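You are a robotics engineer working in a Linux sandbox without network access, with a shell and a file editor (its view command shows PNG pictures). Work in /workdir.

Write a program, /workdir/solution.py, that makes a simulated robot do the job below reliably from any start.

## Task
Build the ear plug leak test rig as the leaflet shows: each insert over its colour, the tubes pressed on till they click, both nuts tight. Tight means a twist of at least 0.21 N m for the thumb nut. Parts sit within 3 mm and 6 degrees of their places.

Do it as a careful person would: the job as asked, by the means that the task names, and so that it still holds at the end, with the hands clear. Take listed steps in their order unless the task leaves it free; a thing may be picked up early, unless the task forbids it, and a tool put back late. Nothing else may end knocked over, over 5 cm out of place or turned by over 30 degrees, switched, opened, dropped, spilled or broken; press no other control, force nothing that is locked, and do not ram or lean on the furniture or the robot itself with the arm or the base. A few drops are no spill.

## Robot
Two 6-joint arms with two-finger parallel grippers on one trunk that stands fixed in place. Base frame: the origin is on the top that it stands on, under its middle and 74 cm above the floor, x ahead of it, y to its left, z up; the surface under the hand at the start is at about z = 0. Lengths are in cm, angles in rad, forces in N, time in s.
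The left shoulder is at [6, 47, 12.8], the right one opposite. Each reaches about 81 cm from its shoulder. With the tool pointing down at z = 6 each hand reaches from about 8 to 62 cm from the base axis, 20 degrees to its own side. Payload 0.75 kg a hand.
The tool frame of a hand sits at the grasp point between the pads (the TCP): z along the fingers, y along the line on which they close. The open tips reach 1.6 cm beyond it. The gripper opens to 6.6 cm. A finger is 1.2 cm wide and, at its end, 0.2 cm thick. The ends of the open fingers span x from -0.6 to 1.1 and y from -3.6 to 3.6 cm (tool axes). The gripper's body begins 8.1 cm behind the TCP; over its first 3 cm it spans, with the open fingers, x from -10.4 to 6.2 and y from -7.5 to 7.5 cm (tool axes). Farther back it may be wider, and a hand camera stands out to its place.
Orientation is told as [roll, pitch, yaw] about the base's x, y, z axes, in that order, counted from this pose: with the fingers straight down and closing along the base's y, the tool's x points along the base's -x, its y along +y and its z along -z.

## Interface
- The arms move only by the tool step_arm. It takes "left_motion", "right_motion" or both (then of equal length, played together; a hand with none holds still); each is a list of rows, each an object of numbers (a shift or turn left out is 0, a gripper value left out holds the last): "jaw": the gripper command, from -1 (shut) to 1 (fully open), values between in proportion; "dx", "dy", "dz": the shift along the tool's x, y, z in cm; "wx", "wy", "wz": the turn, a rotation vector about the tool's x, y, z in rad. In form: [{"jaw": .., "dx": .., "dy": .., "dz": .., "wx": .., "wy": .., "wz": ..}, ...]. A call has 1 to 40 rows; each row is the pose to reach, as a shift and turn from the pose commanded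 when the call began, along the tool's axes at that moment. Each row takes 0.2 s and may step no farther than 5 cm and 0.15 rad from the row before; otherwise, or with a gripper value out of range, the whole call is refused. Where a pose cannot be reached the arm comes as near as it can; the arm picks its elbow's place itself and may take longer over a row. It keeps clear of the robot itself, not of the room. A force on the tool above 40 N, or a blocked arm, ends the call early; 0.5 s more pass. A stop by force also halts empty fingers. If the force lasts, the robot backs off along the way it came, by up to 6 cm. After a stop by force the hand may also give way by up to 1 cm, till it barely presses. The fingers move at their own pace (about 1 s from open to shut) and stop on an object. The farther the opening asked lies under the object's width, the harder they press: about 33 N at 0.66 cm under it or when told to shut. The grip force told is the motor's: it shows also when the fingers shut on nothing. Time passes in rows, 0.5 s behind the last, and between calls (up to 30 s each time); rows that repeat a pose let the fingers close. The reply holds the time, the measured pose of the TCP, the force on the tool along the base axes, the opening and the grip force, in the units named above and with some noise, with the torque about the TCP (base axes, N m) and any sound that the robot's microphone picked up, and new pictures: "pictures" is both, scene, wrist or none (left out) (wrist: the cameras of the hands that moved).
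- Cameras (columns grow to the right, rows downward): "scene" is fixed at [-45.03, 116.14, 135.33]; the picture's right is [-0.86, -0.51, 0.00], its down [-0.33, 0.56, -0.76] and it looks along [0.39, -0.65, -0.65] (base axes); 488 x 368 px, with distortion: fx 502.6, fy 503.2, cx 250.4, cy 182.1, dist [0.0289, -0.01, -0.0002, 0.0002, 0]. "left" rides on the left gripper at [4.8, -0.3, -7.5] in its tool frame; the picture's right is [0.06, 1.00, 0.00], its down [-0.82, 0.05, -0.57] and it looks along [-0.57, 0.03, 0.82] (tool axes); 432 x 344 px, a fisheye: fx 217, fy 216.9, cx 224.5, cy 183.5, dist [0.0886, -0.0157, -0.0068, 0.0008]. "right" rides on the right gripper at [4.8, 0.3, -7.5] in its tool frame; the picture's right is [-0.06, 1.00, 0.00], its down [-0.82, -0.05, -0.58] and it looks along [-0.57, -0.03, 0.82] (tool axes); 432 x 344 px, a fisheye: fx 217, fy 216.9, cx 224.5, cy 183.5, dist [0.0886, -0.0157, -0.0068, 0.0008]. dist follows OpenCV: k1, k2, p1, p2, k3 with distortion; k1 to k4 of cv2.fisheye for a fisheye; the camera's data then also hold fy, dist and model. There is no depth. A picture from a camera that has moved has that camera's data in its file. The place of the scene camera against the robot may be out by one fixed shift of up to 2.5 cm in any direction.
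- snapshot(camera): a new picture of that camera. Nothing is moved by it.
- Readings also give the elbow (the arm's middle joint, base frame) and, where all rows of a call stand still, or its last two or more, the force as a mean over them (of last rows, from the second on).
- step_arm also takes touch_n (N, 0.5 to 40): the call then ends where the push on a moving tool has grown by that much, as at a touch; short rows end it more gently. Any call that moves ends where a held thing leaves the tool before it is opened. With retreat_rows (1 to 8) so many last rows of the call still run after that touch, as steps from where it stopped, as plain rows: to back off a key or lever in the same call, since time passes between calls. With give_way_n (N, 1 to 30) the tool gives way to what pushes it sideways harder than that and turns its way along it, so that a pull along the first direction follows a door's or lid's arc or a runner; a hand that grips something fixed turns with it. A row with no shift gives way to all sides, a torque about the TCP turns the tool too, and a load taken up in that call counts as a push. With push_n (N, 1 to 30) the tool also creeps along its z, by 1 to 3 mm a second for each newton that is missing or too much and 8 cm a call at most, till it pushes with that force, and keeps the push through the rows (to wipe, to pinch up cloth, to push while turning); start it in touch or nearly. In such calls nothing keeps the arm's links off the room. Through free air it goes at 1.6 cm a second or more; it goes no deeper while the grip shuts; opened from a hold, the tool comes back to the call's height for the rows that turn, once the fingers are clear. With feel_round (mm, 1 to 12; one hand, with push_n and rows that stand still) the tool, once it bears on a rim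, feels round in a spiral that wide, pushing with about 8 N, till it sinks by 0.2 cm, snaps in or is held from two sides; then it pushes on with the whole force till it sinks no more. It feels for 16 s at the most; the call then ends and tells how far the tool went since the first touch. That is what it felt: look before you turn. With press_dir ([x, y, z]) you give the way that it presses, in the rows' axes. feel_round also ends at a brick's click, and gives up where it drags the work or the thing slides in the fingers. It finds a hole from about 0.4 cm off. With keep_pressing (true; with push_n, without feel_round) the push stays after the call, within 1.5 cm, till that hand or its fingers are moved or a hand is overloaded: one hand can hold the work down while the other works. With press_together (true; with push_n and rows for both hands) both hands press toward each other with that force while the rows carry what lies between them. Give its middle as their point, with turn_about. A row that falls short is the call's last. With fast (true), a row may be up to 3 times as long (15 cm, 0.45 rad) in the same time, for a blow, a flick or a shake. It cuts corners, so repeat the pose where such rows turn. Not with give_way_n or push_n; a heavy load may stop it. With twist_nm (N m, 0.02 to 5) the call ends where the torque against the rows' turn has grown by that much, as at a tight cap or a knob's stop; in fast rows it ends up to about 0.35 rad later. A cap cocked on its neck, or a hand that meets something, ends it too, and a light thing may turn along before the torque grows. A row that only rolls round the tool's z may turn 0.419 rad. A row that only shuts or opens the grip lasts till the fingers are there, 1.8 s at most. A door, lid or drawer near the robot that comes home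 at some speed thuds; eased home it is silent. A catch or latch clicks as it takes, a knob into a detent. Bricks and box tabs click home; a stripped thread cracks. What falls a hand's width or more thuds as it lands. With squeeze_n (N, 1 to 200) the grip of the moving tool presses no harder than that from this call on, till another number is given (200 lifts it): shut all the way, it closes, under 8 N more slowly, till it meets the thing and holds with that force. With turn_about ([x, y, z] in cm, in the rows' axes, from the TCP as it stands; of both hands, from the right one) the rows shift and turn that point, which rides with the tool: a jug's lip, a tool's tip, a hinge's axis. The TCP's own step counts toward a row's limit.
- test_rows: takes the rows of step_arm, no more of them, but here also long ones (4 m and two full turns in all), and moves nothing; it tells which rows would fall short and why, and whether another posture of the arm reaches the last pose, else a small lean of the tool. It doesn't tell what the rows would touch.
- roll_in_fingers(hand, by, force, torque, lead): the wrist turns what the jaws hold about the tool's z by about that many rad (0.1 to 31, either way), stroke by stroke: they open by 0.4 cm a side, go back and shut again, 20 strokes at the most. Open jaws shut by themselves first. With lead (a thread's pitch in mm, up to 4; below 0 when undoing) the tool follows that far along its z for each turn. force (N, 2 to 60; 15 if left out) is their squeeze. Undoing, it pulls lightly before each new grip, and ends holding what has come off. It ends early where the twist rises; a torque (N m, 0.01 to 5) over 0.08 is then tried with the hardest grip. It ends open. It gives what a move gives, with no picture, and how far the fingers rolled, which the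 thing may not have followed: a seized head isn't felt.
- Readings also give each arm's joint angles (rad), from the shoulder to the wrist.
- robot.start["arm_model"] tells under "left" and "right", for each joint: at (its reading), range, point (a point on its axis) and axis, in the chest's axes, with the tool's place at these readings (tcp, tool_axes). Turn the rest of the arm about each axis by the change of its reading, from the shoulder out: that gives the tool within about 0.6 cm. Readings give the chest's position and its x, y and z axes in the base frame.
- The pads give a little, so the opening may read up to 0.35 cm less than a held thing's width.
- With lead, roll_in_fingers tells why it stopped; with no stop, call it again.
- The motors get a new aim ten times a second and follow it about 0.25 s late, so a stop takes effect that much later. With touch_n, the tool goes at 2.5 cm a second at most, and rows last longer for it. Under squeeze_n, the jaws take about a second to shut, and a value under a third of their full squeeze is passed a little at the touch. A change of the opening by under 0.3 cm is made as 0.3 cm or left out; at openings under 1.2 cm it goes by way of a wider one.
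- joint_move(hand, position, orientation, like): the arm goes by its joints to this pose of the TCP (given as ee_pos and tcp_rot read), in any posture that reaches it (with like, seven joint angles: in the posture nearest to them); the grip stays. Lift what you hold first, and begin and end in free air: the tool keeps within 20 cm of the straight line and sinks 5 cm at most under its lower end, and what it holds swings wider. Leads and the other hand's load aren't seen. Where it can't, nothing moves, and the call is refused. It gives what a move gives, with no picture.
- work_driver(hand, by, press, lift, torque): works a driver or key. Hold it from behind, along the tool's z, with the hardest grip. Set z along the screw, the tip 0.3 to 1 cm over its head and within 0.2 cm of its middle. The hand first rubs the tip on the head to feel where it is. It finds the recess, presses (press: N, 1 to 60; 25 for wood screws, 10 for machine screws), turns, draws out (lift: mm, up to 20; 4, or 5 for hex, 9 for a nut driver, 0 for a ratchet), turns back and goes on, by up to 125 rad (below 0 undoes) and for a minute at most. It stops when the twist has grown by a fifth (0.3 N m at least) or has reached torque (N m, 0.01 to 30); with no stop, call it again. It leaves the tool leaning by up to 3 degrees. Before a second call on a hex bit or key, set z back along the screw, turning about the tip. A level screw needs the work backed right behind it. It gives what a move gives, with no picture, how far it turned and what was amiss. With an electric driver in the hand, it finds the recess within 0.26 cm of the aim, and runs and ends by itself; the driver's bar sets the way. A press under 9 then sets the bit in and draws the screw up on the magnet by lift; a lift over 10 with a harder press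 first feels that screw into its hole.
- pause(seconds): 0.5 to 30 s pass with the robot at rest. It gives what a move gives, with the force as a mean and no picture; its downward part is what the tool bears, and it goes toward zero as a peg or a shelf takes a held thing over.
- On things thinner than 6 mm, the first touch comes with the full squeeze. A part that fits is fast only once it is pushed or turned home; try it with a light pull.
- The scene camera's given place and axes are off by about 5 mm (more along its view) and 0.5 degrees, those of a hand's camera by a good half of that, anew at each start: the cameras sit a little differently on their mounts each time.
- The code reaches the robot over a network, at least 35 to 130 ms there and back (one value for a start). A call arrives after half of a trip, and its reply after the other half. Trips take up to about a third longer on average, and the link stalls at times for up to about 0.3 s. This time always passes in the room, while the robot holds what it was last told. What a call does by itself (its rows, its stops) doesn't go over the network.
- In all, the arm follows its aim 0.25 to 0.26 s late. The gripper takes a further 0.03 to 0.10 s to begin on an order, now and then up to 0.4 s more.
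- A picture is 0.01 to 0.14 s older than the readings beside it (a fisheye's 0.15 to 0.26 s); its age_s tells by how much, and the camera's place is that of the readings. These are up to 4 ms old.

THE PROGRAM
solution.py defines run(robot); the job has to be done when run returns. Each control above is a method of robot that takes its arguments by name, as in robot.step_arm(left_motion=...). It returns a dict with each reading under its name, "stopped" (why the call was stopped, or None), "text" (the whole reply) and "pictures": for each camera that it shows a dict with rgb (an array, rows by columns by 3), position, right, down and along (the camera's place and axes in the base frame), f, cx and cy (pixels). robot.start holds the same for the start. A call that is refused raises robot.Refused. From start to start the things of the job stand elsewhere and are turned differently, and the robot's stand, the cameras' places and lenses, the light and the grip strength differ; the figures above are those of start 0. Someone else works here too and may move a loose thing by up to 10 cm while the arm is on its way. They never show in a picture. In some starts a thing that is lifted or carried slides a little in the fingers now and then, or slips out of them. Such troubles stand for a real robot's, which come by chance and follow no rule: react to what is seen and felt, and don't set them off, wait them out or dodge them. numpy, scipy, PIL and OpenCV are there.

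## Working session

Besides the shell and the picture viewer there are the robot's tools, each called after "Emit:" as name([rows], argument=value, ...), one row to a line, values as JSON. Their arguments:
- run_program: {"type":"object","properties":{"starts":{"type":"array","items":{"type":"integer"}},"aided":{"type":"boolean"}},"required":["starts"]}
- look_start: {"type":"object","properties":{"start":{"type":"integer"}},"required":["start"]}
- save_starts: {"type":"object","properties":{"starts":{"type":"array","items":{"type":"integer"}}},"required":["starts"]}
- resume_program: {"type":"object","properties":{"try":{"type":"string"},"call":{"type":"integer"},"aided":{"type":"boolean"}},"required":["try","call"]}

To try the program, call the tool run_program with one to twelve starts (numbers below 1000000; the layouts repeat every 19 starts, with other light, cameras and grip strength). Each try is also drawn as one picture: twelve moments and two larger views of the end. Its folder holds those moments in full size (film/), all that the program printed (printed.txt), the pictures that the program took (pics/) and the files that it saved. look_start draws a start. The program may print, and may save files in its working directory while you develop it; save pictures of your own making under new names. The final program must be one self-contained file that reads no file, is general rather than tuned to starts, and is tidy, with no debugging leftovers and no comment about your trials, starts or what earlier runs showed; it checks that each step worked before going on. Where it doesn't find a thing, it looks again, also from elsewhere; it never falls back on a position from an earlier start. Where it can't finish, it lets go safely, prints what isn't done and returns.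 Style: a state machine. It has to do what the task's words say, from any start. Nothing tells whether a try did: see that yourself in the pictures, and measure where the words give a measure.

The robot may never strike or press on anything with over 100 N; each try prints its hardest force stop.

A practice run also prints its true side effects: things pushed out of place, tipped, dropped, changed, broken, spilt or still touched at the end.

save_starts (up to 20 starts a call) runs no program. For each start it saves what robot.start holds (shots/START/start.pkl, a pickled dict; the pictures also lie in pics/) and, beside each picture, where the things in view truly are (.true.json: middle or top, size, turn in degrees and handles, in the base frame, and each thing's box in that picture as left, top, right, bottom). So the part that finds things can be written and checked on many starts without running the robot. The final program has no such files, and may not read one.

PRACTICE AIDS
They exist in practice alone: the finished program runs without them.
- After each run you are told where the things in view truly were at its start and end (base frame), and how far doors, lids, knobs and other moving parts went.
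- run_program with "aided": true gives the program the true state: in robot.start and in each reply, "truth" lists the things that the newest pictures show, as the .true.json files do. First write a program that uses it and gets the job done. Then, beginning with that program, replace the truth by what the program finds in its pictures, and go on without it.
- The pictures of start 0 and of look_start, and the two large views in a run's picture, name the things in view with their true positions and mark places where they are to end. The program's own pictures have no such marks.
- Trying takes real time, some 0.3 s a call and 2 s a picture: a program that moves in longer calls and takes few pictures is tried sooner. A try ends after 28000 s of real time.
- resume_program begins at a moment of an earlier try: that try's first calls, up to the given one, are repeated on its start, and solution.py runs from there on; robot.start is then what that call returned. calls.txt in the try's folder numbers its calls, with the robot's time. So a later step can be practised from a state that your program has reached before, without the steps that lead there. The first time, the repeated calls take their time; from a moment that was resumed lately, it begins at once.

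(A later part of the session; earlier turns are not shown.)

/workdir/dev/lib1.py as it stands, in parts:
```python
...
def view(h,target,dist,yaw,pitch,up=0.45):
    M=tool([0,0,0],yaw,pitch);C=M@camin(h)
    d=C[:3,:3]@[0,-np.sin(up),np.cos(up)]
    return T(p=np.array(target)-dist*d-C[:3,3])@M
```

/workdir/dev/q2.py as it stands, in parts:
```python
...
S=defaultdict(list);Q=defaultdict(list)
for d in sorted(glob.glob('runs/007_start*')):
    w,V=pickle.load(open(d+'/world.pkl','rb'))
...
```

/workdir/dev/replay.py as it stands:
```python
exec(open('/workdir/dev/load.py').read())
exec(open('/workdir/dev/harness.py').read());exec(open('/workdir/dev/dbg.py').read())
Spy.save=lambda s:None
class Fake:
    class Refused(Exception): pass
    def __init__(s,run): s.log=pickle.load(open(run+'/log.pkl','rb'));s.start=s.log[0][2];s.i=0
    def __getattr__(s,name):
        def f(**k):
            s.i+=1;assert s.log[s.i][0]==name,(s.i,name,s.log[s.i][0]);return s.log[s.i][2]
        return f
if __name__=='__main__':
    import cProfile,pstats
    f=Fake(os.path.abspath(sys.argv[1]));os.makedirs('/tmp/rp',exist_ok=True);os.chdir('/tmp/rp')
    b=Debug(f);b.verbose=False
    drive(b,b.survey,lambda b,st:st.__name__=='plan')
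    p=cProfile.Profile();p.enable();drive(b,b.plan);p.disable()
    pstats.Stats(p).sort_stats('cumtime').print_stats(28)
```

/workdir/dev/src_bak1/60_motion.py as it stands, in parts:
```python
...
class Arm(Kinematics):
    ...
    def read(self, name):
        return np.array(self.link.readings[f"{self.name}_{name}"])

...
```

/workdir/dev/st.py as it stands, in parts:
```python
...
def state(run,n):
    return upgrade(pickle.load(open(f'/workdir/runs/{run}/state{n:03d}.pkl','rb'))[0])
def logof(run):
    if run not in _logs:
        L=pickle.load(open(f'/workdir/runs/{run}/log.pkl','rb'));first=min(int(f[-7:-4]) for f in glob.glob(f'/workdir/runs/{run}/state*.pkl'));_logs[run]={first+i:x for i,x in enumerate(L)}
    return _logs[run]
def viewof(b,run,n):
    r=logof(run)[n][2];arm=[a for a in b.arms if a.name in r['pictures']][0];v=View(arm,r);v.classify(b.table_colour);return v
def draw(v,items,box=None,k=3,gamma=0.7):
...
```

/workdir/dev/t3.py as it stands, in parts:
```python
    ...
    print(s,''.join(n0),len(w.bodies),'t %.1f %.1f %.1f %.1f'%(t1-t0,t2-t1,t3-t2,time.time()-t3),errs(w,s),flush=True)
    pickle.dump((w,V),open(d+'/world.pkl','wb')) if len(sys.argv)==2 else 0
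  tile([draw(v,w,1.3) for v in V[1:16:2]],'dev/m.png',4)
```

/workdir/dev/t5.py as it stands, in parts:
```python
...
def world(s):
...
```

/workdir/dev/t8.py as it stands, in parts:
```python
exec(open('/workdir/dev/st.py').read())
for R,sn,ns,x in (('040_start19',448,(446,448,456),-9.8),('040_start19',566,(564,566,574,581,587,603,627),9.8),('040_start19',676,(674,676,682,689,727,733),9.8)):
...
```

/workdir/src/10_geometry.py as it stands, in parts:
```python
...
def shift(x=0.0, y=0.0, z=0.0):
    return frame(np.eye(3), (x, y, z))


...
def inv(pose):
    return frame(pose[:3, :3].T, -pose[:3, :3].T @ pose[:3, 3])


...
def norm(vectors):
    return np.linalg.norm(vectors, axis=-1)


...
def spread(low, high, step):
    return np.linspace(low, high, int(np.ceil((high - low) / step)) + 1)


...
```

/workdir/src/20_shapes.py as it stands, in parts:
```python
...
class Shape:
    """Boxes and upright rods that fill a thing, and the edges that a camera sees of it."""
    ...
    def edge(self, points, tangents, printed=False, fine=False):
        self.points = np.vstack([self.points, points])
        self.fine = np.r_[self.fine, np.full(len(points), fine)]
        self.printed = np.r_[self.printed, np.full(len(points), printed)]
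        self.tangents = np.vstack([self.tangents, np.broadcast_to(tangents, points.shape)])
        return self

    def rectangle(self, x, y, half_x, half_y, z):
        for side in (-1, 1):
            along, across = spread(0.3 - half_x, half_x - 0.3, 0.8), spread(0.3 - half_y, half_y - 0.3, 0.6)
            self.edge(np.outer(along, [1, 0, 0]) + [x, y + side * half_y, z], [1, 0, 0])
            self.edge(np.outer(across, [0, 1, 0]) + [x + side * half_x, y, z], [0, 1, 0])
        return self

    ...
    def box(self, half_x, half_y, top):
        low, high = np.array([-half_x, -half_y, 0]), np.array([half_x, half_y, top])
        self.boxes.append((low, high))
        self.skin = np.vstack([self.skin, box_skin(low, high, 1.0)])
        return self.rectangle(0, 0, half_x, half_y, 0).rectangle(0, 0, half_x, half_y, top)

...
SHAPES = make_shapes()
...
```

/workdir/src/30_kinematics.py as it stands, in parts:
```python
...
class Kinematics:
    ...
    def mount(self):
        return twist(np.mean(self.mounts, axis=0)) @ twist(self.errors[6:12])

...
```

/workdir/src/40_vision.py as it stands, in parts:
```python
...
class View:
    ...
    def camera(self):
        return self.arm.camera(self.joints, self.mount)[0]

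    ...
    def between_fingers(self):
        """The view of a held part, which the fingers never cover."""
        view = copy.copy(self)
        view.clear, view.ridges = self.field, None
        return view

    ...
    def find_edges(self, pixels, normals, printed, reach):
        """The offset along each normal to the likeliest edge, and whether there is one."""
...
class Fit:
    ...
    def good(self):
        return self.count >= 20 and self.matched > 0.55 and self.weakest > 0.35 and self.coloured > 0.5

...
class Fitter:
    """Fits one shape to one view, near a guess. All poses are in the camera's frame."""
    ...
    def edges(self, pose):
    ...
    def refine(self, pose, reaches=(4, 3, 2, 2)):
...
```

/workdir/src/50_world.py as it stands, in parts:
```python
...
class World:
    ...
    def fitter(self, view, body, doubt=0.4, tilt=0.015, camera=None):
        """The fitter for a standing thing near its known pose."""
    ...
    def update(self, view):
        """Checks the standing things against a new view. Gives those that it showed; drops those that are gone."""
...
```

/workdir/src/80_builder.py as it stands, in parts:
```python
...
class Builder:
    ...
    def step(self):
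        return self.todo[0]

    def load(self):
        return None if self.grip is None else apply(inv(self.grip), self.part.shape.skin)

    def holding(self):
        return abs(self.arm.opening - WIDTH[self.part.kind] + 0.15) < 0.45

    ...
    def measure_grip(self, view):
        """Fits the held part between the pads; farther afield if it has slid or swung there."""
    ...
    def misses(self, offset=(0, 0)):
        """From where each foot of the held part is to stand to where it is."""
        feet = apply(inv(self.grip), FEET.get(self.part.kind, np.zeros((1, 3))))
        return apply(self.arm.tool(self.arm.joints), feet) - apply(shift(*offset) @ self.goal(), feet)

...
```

View /workdir/dev/m.png

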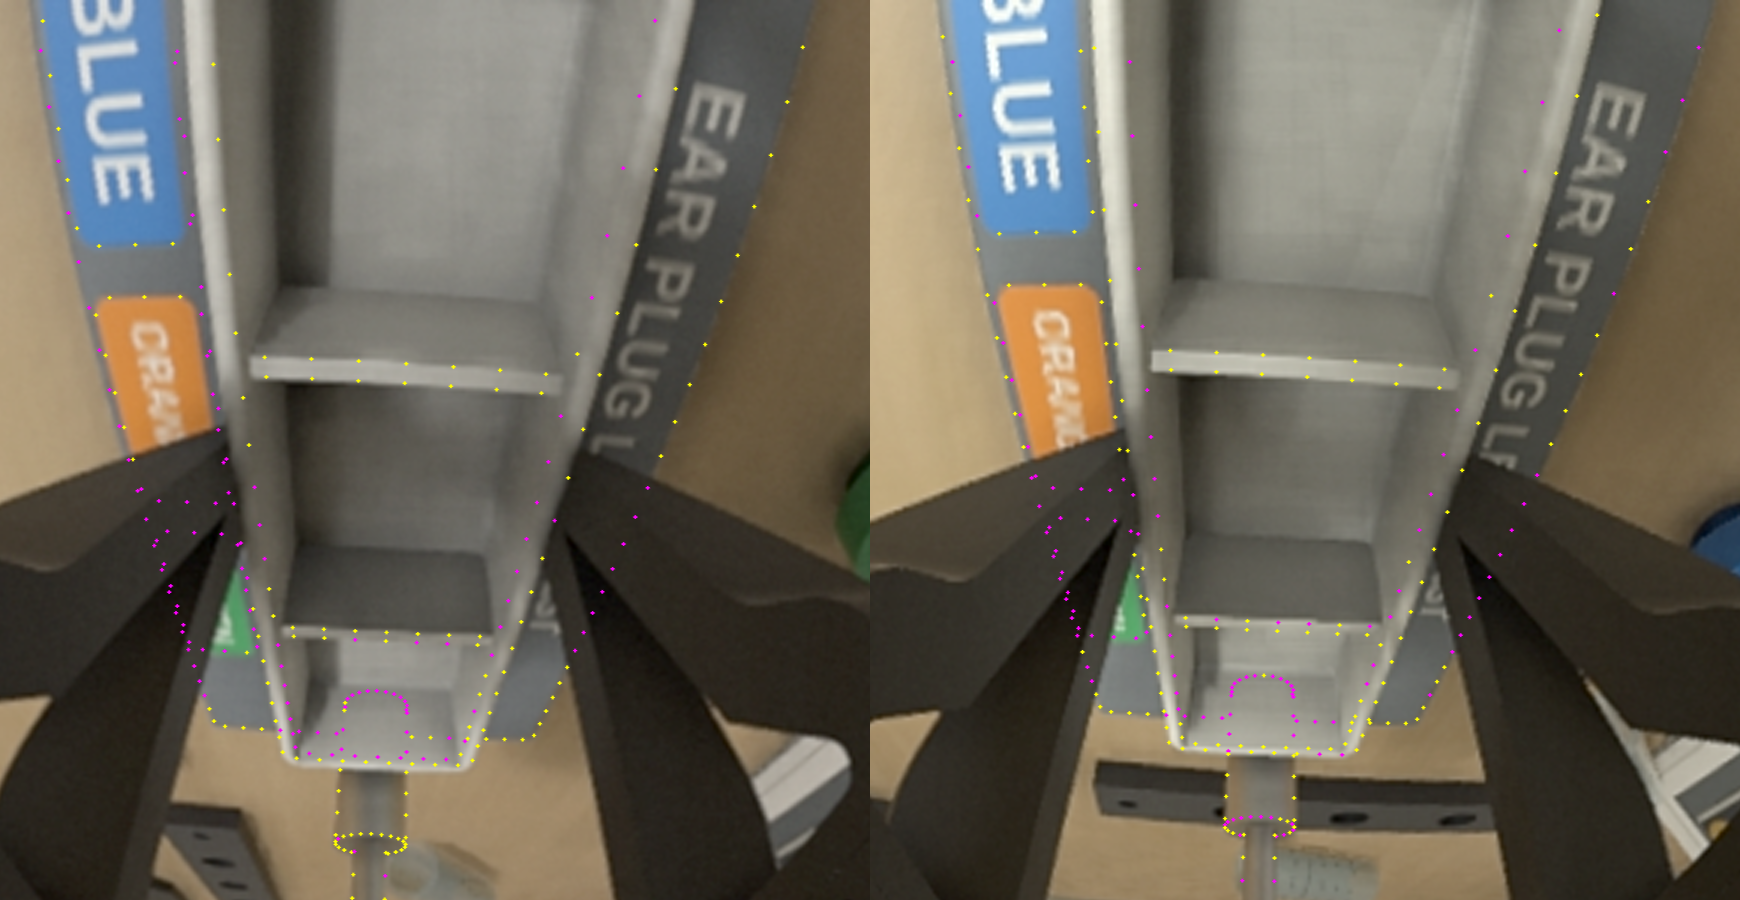

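```bash
cd /workdir && cat > dev/fitshape.py <<'EOF'
exec(open('/workdir/dev/st.py').read())
def looks(run):
    "yields (state before, n, view)"
    L=logof(run);S=sorted(int(f[-7:-4]) for f in glob.glob(f'/workdir/runs/{run}/state*.pkl'))
    for n,(nm,k,r) in L.items():
        if nm!='start' and r.get('pictures'):
            s=max(x for x in S if x<n)
            if s>0: yield s,n
def gather(runs,kind,far=True):
    D=[]
    for run in runs:
        last=None
        for s,n in looks(run):
            if s!=last: b=state(run,s);last=s
            for x in b.world.bodies+[b.part]:
                if x is not None and x.kind!='base': x.shape=SHAPES[x.kind]
            if not b.todo or b.step.kind!=kind: continue
            v=viewof(b,run,n);b.link.readings.update(logof(run)[n][2])
            if b.grip is not None and b.holding():
                b.measure_grip(v)
                if b.grip_seen: C=inv(v.arm.mount());D.append((run,n,'hand',Fitter(v.between_fingers(),b.part.shape,b.part.tone,C@inv(b.grip),C@shift(z=1.0),(0.01,0.1,0.01,0.3,0.05,0.3))))
            elif far and b.part in b.world.bodies and b.grip is None and v.opening>6:
                f=b.world.fitter(v,b.part,0.3);fit=f.run()
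                if fit.good(): f.guess=fit.pose;D.append((run,n,'table',f))
    return D
def cost(D,shape,cap=1.5):
    tot=0;ms=[]
    for *_,f in D:
        f.shape=shape;fit=f.refine(f.guess,(4,3,2));_,_,pr,px,nm,_=f.edges(fit.pose)
        off,fd=f.view.find_edges(px,nm,pr,3);tot+=np.mean(np.where(fd,np.minimum(abs(off),cap),cap)**2);ms.append(fit.matched)
    return tot/len(D),np.mean(ms)
def descend(D,make,p,steps):
    p=np.array(p,float);best=cost(D,make(*p));print(best)
    for st in steps:
        for _ in range(2):
            for i in range(len(p)):
                for sg in(1,-1):
                    while True:
                        q=p.copy();q[i]+=sg*st;c=cost(D,make(*q))
                        if c[0]<best[0]-1e-3: p,best=q,c
                        else: break
        print(st,p,best,flush=True)
    return p
EOF
cat > dev/q.py <<'EOF'
exec(open('/workdir/dev/fitshape.py').read())
D=gather(['045_start20','045_start22','045_start23','045_start26'],'tray');print([(d[1],d[2][0]) for d in D])
D=[d for d in D if d[2]=='table']+[d for d in D if d[2]=='hand'][::2]
for d in sorted(glob.glob('runs/007_start*'))[:6]:
    w,V=pickle.load(open(d+'/world.pkl','rb'))
    for x in w.bodies: x.shape=SHAPES[x.kind]
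    b=[x for x in w.bodies if x.kind=='tray'][0]
    for v in sorted(V,key=lambda v:norm(v.camera()[:3,3]-b.centre))[:4]:
        f=w.fitter(v,b,0.3);fit=f.refine(f.guess)
        if fit.good() and fit.count>80: D.append((d,0,'survey',f))
print(len(D))
def make(hy,t,dx,dt,dz):
    s=Shape().box(7.8,hy,2.6).rectangle(0,0,7.8-t,hy-t,2.6)
    for x in(-dx-dt,-dx+dt,dx-dt,dx+dt): s.edge(np.outer(spread(-1.6,1.6,0.6),[0,1,0])+[x,0,dz],[0,1,0])
    s.boxes=[(np.array([-7.8,-hy,0]),np.array([7.8,hy,dz])),(np.array([-7.8,hy-t,0]),np.array([7.8,hy,2.6])),(np.array([-7.8,-hy,0]),np.array([7.8,t-hy,2.6]))]
    return s
print(cost(D,SHAPES['tray']))
for dz in(2.0,2.2,2.4): descend(D,make,(2.2,0.26,2.6,0.12,dz),(0.05,0.02))
EOF
time python dev/q.py
```

```text
[(41, 't'), (51, 'h'), (53, 'h'), (64, 'h'), (74, 'h'), (84, 'h'), (41, 't'), (51, 'h'), (53, 'h'), (61, 'h'), (41, 't'), (51, 'h'), (53, 'h'), (64, 'h'), (74, 'h'), (84, 'h'), (90, 'h'), (42, 't'), (52, 'h'), (54, 'h'), (65, 'h'), (72, 'h'), (82, 'h'), (92, 'h')]
26
(np.float64(0.4974991906539735), np.float64(0.823162831147713))
(np.float64(0.5497676203692209), np.float64(0.7985534081201495))
0.05 [2.2  0.26 2.6  0.17 2.  ] (np.float64(0.5310560281046234), np.float64(0.8101262931765625))
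0.02 [2.2  0.26 2.6  0.17 2.  ] (np.float64(0.5310560281046234), np.float64(0.8101262931765625))
(np.float64(0.5534528911181673), np.float64(0.7950423986428838))
0.05 [2.2  0.26 2.65 0.17 2.35] (np.float64(0.4318268602105904), np.float64(0.861860726287567))
0.02 [2.2  0.26 2.63 0.17 2.35] (np.float64(0.4270394141134824), np.float64(0.8578161176505101))
(np.float64(0.46192537305199005), np.float64(0.8461039597121225))
0.05 [2.2  0.26 2.65 0.17 2.35] (np.float64(0.43182686021058814), np.float64(0.861860726287567))
0.02 [2.2  0.26 2.63 0.17 2.35] (np.float64(0.42703941411348306), np.float64(0.8578161176505101))
real	0m38.986s
user	0m36.891s
sys	0m1.665s
```

```bash
cd /workdir && cat > dev/q.py <<'EOF'
exec(open('/workdir/dev/fitshape.py').read())
runs=['045_start20','045_start22','045_start23','045_start26']
D=gather(runs,'tray')
def make(hy,t,dx,dt,dz):
    s=Shape().box(7.8,hy,2.6).rectangle(0,0,7.8-t,hy-t,2.6)
    for x in(-dx-dt,-dx+dt,dx-dt,dx+dt): s.edge(np.outer(spread(-1.6,1.6,0.6),[0,1,0])+[x,0,dz],[0,1,0])
    s.boxes=[(np.array([-7.8,-hy,0]),np.array([7.8,hy,dz])),(np.array([-7.8,hy-t,0]),np.array([7.8,hy,2.6])),(np.array([-7.8,-hy,0]),np.array([7.8,t-hy,2.6]))]
    return s
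for p0 in((2.2,0.26,2.63,0.15,2.3),(2.2,0.24,2.6,0.12,2.25),(2.2,0.24,2.6,0.14,2.4)): descend(D,make,p0,(0.04,0.02,0.01))
for name,sh in(('old',SHAPES['tray']),('new',make(2.2,0.26,2.63,0.15,2.33))):
  print(name)
  for run,n0,n in(('045_start20',85,84),('045_start22',62,61),('045_start23',91,90),('045_start26',93,92)):
    b=state(run,n0);b.part.shape=sh;v=viewof(b,run,n);b.link.readings.update(logof(run)[n][2]);b.measure_grip(v);b.measure_grip(v)
    print(run,(b.misses()*10).round(1).tolist())
EOF
time python dev/q.py
```

```text
(np.float64(0.573855934449759), np.float64(0.7710550229833352))
0.04 [2.16 0.26 2.63 0.15 2.3 ] (np.float64(0.5714946610776649), np.float64(0.7739302020155016))
0.02 [2.2  0.24 2.65 0.15 2.36] (np.float64(0.5405925803047537), np.float64(0.7940244621279103))
0.01 [2.2  0.24 2.65 0.15 2.36] (np.float64(0.5405925803047537), np.float64(0.7940244621279103))
(np.float64(0.686482877418698), np.float64(0.714592144436104))
0.04 [2.12 0.24 2.6  0.16 2.29] (np.float64(0.567270304348366), np.float64(0.7719243799466394))
0.02 [2.14 0.24 2.6  0.16 2.29] (np.float64(0.5561836689527957), np.float64(0.7791520625824174))
0.01 [2.14 0.25 2.6  0.16 2.29] (np.float64(0.5534050498296923), np.float64(0.7845682141557534))
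(np.float64(0.5577674150619454), np.float64(0.7916118821493437))
0.04 [2.16 0.24 2.56 0.14 2.48] (np.float64(0.4001444308779587), np.float64(0.8457808431223621))
0.02 [2.16 0.24 2.56 0.14 2.48] (np.float64(0.4001444308779587), np.float64(0.8457808431223621))
0.01 [2.16 0.24 2.56 0.14 2.48] (np.float64(0.4001444308779587), np.float64(0.8457808431223621))
old
045_start20 [[1.6, 0.2, 1.8], [1.5, 0.2, 2.2]]
045_start22 [[-0.1, -0.8, 0.6], [-0.4, -0.8, 1.5]]
045_start23 [[0.5, 0.5, 1.9], [0.7, 0.6, 0.9]]
045_start26 [[1.5, 1.0, 1.6], [1.4, 1.0, 1.5]]
new
045_start20 [[0.5, 0.8, 4.9], [1.7, 0.8, 1.9]]
045_start22 [[-0.0, -3.0, 0.9], [-0.3, -3.1, 1.3]]
045_start23 [[0.9, -2.6, 0.4], [0.6, -2.6, 1.5]]
045_start26 [[1.9, -2.6, -0.3], [1.3, -2.6, 2.2]]
real	0m37.997s
user	0m37.074s
sys	0m0.860s
```

```bash
cd /workdir && wc -l src/*.py
```

```text
   96 src/10_geometry.py
  162 src/20_shapes.py
   88 src/30_kinematics.py
  217 src/40_vision.py
  274 src/50_world.py
  205 src/60_motion.py
  247 src/70_planning.py
  599 src/80_builder.py
 1888 total
```

```bash
cd /workdir && cat src/10_geometry.py src/20_shapes.py
```

```text
"""Builds the ear plug leak test rig: tray, deck, inserts, tubes, clamp bar, thumb nuts.

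The hand cameras fit outline models of the parts; the same fits calibrate both arms. Every part
goes through one state machine: find, plan, grasp, carry, seat, release, check.
Lengths are in cm, angles in rad, forces in N. Poses are 4 x 4 matrices in the base frame.
"""
import copy
import itertools
import re
from dataclasses import dataclass, field
from typing import NamedTuple

import cv2
import numpy as np
from scipy.ndimage import map_coordinates
from scipy.sparse.csgraph import dijkstra
from scipy.spatial.transform import Rotation


# ---------------------------------------------------------------------------------- geometry

def rot(vector):
    return cv2.Rodrigues(np.asarray(vector, float))[0]


def frame(rotation, position=(0, 0, 0)):
    pose = np.eye(4)
    pose[:3, :3], pose[:3, 3] = rotation, position
    return pose


def shift(x=0.0, y=0.0, z=0.0):
    return frame(np.eye(3), (x, y, z))


def turn(x=0.0, y=0.0, z=0.0):
    return frame(rot((x, y, z)))


def inv(pose):
    return frame(pose[:3, :3].T, -pose[:3, :3].T @ pose[:3, 3])


def apply(pose, points):
    return points @ pose[:3, :3].T + pose[:3, 3]


def twist(six):
    """The pose for a rotation vector followed by a position."""
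    return frame(rot(six[:3]), six[3:])


def untwist(pose):
    return np.r_[Rotation.from_matrix(pose[:3, :3]).as_rotvec(), pose[:3, 3]]


def adjoint(pose):
    """Carries small twists from the frame of a pose to the frame that it is given in."""
    x, y, z = pose[:3, 3]
    out = np.zeros((6, 6))
    out[:3, :3] = out[3:, 3:] = pose[:3, :3]
    out[3:, :3] = np.array([[0, -z, y], [z, 0, -x], [-y, x, 0]]) @ pose[:3, :3]
    return out


def norm(vectors):
    return np.linalg.norm(vectors, axis=-1)


def unit(vectors):
    return vectors / (norm(vectors)[..., None] + 1e-12)


def spread(low, high, step):
    return np.linspace(low, high, int(np.ceil((high - low) / step)) + 1)


def box_skin(low, high, step):
    """Points on the faces of a box."""
    grid = np.stack(np.meshgrid(*[spread(a, b, step) for a, b in zip(low, high)]), -1).reshape(-1, 3)
    return grid[(np.isclose(grid, low) | np.isclose(grid, high)).any(1)]


def ring(radius, count):
    angle = np.arange(count) * 2 * np.pi / count
    return radius * np.c_[np.cos(angle), np.sin(angle), 0 * angle]


DOWN = turn(y=np.pi)


def pointing_down(position, yaw=0.0, pitch=0.0):
    """A tool pose. At yaw 0 the camera looks along x; a pitch swings the fingers that way too."""
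    return shift(*position) @ turn(z=yaw) @ turn(y=-pitch) @ DOWN


# ------------------------------------------------------------------------------------ shapes

class Shape:
    """Boxes and upright rods that fill a thing, and the edges that a camera sees of it."""

    def __init__(self):
        self.boxes, self.rods = [], []
        self.points, self.tangents = np.zeros((0, 3)), np.zeros((0, 3))
        self.printed = np.zeros(0, bool)  # a thin dark line, not the border between two faces
        self.fine = np.zeros(0, bool)     # a detail that shows only from close by
        self.skin = np.zeros((0, 3))

    def edge(self, points, tangents, printed=False, fine=False):
        self.points = np.vstack([self.points, points])
        self.fine = np.r_[self.fine, np.full(len(points), fine)]
        self.printed = np.r_[self.printed, np.full(len(points), printed)]
        self.tangents = np.vstack([self.tangents, np.broadcast_to(tangents, points.shape)])
        return self

    def rectangle(self, x, y, half_x, half_y, z):
        for side in (-1, 1):
            along, across = spread(0.3 - half_x, half_x - 0.3, 0.8), spread(0.3 - half_y, half_y - 0.3, 0.6)
            self.edge(np.outer(along, [1, 0, 0]) + [x, y + side * half_y, z], [1, 0, 0])
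            self.edge(np.outer(across, [0, 1, 0]) + [x + side * half_x, y, z], [0, 1, 0])
        return self

    def circle(self, x, radius, z, printed=False, fine=False):
        spokes = ring(1, int(10 + (7 if printed else 14) * radius))
        return self.edge(radius * spokes + [x, 0, z], np.cross([0, 0, 1], spokes), printed, fine)

    def box(self, half_x, half_y, top):
        low, high = np.array([-half_x, -half_y, 0]), np.array([half_x, half_y, top])
        self.boxes.append((low, high))
        self.skin = np.vstack([self.skin, box_skin(low, high, 1.0)])
        return self.rectangle(0, 0, half_x, half_y, 0).rectangle(0, 0, half_x, half_y, top)

    def rod(self, x, radius, bottom, top, rims=(0, 1)):
        self.rods.append((x, radius, bottom, top))
        self.skin = np.vstack([self.skin] + [ring(radius, 12) + [x, 0, z] for z in spread(bottom, top, 1.0)])
        for end in rims:
            self.circle(x, radius, (bottom, top)[end])
        return self

    def topped_with(self, plate, z):
        """A copy with a plate lying on it at this height."""
        both, lift = copy.deepcopy(self), (0, 0, z)
        both.boxes += [(low + lift, high + lift) for low, high in plate.boxes]
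        both.skin = np.vstack([self.skin, plate.skin + lift])
        return both.edge(plate.points + lift, plate.tangents)

    def outline(self, eye):
        """Edge points and their directions, with the flanks of the rods as seen from the eye."""
        kept = ~self.fine | (norm(eye) < 20)
        points = [self.points[kept]]
        for x, radius, bottom, top in self.rods:
            bearing = np.arctan2(eye[1], eye[0] - x)
            opening = np.arccos(radius / max(np.hypot(eye[0] - x, eye[1]), radius))
            heights = np.outer(spread(bottom + 0.2, top - 0.2, 0.6), [0, 0, 1])
            for angle in (bearing - opening, bearing + opening):
                points.append(heights + [x + radius * np.cos(angle), radius * np.sin(angle), 0])
        points = np.vstack(points)
        flanks = len(points) - kept.sum()
        tangents = np.vstack([self.tangents[kept], np.tile([0, 0, 1], (flanks, 1))])
        return points, tangents, np.pad(self.printed[kept], (0, flanks))

    def hides(self, eye, points, grow=-0.04):
        """Which of the points the thing covers, seen from the eye."""
        rays = points - eye
        rays = np.where(abs(rays) < 1e-9, 1e-9, rays)
        hidden = np.zeros(len(points), bool)
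        for low, high in self.boxes:
            a, b = (low - grow - eye) / rays, (high + grow - eye) / rays
            hidden |= np.maximum(np.minimum(a, b).max(1), 0) < np.minimum(np.maximum(a, b).min(1), 1)
        for x, radius, bottom, top in self.rods:
            origin, square = eye[:2] - [x, 0], (rays[:, :2] ** 2).sum(1)
            middle = -rays[:, :2] @ origin / square
            half = np.sqrt(np.maximum(middle ** 2 - (origin @ origin - (radius + grow) ** 2) / square, 0))
            a, b = (bottom - grow - eye[2]) / rays[:, 2], (top + grow - eye[2]) / rays[:, 2]
            enter, leave = np.maximum(middle - half, np.minimum(a, b)), np.minimum(middle + half, np.maximum(a, b))
            hidden |= np.maximum(enter, 0) < np.minimum(leave, 1)
        return hidden

    def distance(self, points):
        """Signed distance of each point from the thing."""
        excess = [abs(points - (low + high) / 2) - (high - low) / 2 for low, high in self.boxes]
        excess += [np.c_[np.hypot(points[:, 0] - x, points[:, 1]) - radius,
                         abs(points[:, 2] - (bottom + top) / 2) - (top - bottom) / 2]
                   for x, radius, bottom, top in self.rods]
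        return np.min([norm(np.maximum(e, 0)) + np.minimum(e.max(1), 0) for e in excess], axis=0)


POSTS = (-9.8, 9.8)
POST_TOP, THREAD_END = 19.0, 16.6
NUT_START, NUT_END, LEAD = 17.75, 17.0, 0.125 / (2 * np.pi)  # where the thread takes the nut, the bar's top, cm per rad
LABELS = {"blue": -5.2, "orange": 0.0, "green": 5.2}
LABEL_Y, BASE_TOP = -3.94, 1.6


def make_shapes():
    """Each part's frame lies in the middle of its underside, with x along its long side."""
    base = Shape().box(11.76, 4.94, 1.54)
    tray = Shape().box(7.8, 2.2, 2.6)
    deck = Shape().box(11.2, 2.5, 1.0)
    bar = Shape().box(11.2, 2.0, 1.2)
    for x in LABELS.values():
        base.rectangle(x, LABEL_Y, 2.17, 0.88, BASE_TOP)
        deck.circle(x, 1.26, 1.0)
        bar.circle(x, 0.92, 1.2)
    for x in POSTS:
        base.rod(x, 0.88, BASE_TOP, 5.6).rod(x, 0.39, 5.6, POST_TOP, rims=())
        deck.circle(x, 0.42, 1.0)
        bar.circle(x, 0.41, 1.2)
    for x, half in ((-5.09, 2.39), (0, 2.44), (5.09, 2.39)):
        tray.rectangle(x, 0, half, 1.88, 2.6)
    insert = Shape().rod(0, 1.11, 0, 1.0, rims=(0,)).rod(0, 1.905, 1.0, 2.2).rod(0, 1.215, 2.2, 3.21, rims=())
    insert.circle(0, 0.78, 3.39).rod(0, 0.28, 3.39, 4.4, rims=())
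    for z in (2.64, 2.82, 3.21):
        insert.circle(0, 1.22, z, fine=True)
    tube = Shape().rod(0, 1.59, 0, 8.0).circle(0, 1.25, 0).circle(0, 1.25, 8.0)
    for z in range(2, 7):
        tube.circle(0, 1.57, z, printed=True)
    nut = Shape().rod(0, 1.41, 0.2, 1.5, rims=(1,)).rod(0, 1.47, 0.4, 1.2, rims=(0,)).circle(0, 0.44, 1.5)
    leaflet = Shape().rectangle(0, 14.1, 21.0, 14.1, 0)
    leaflet.boxes.append((np.array([-21.0, 0, -6.0]), np.array([21.0, 28.2, 0])))
    leaflet.skin = box_skin((-19, 2, -0.1), (19, 26, 0), 3.0)
    return {"base": base, "tray": tray, "deck": deck, "insert": insert, "tube": tube, "bar": bar, "nut": nut,
            "leaflet": leaflet}


SHAPES = make_shapes()
WIDTH = {"tray": 4.4, "deck": 5.0, "bar": 4.0, "insert": 3.8, "tube": 3.2, "nut": 2.9}  # between the fingers

FINGERTIP = np.array([0.15, 0.0, 1.7])  # the middle of the fingers' ends, in the tool's frame
# Cross sections of a finger along the tool's z: z, x from, x to, y from, y to (y from the pad).
FINGER = np.array([[1.7, -0.4, 0.7, 0.0, 0.22], [0.0, -0.95, 1.1, 0.12, 0.87], [-2.0, -1.5, 1.62, 0.25, 1.52],
                   [-4.0, -2.15, 2.1, 0.4, 2.2], [-5.3, -2.55, 2.9, 0.45, 2.65], [-6.4, -2.1, 2.1, 0.5, 2.6],
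                   [-8.1, -1.9, 2.0, 0.5, 2.65]])
# The rest of the hand: rail, motor, bracket and its box, camera, wrist.
HAND_BOXES = [((-3.6, -7.5, -10.6), (2.7, 7.5, -8.1)), ((-4.0, -3.2, -13.6), (2.0, 3.2, -10.6)),
              ((-7.0, -2.0, -13.5), (-4.0, 2.0, -10.8)), ((-11.2, -2.7, -13.5), (-7.0, 2.7, -9.6)),
              ((2.7, -1.0, -9.2), (6.2, 1.0, -6.9)), ((-3.6, -3.6, -22.0), (3.6, 3.6, -13.6))]
HAND_SKIN = np.vstack([box_skin(low, high, 1.3) for low, high in HAND_BOXES])


def finger_sections():
    """Points round each cross section of one finger, from the tip back."""
    sections = []
    for z in spread(FINGER[-1, 0], FINGER[0, 0], 0.7)[::-1]:
        x0, x1, y0, y1 = (np.interp(-z, -FINGER[:, 0], FINGER[:, k]) for k in range(1, 5))
        sections.append([(x, y, z) for x in np.linspace(x0, x1, 5) for y in (y0, y1)])
    return np.array(sections)


FINGER_SECTIONS = finger_sections()


def fingers(opening):
    """The sections of both fingers in the tool's frame."""
    one = FINGER_SECTIONS + [0, opening / 2, 0]
    return np.array([one, one * [1, -1, 1]])
```

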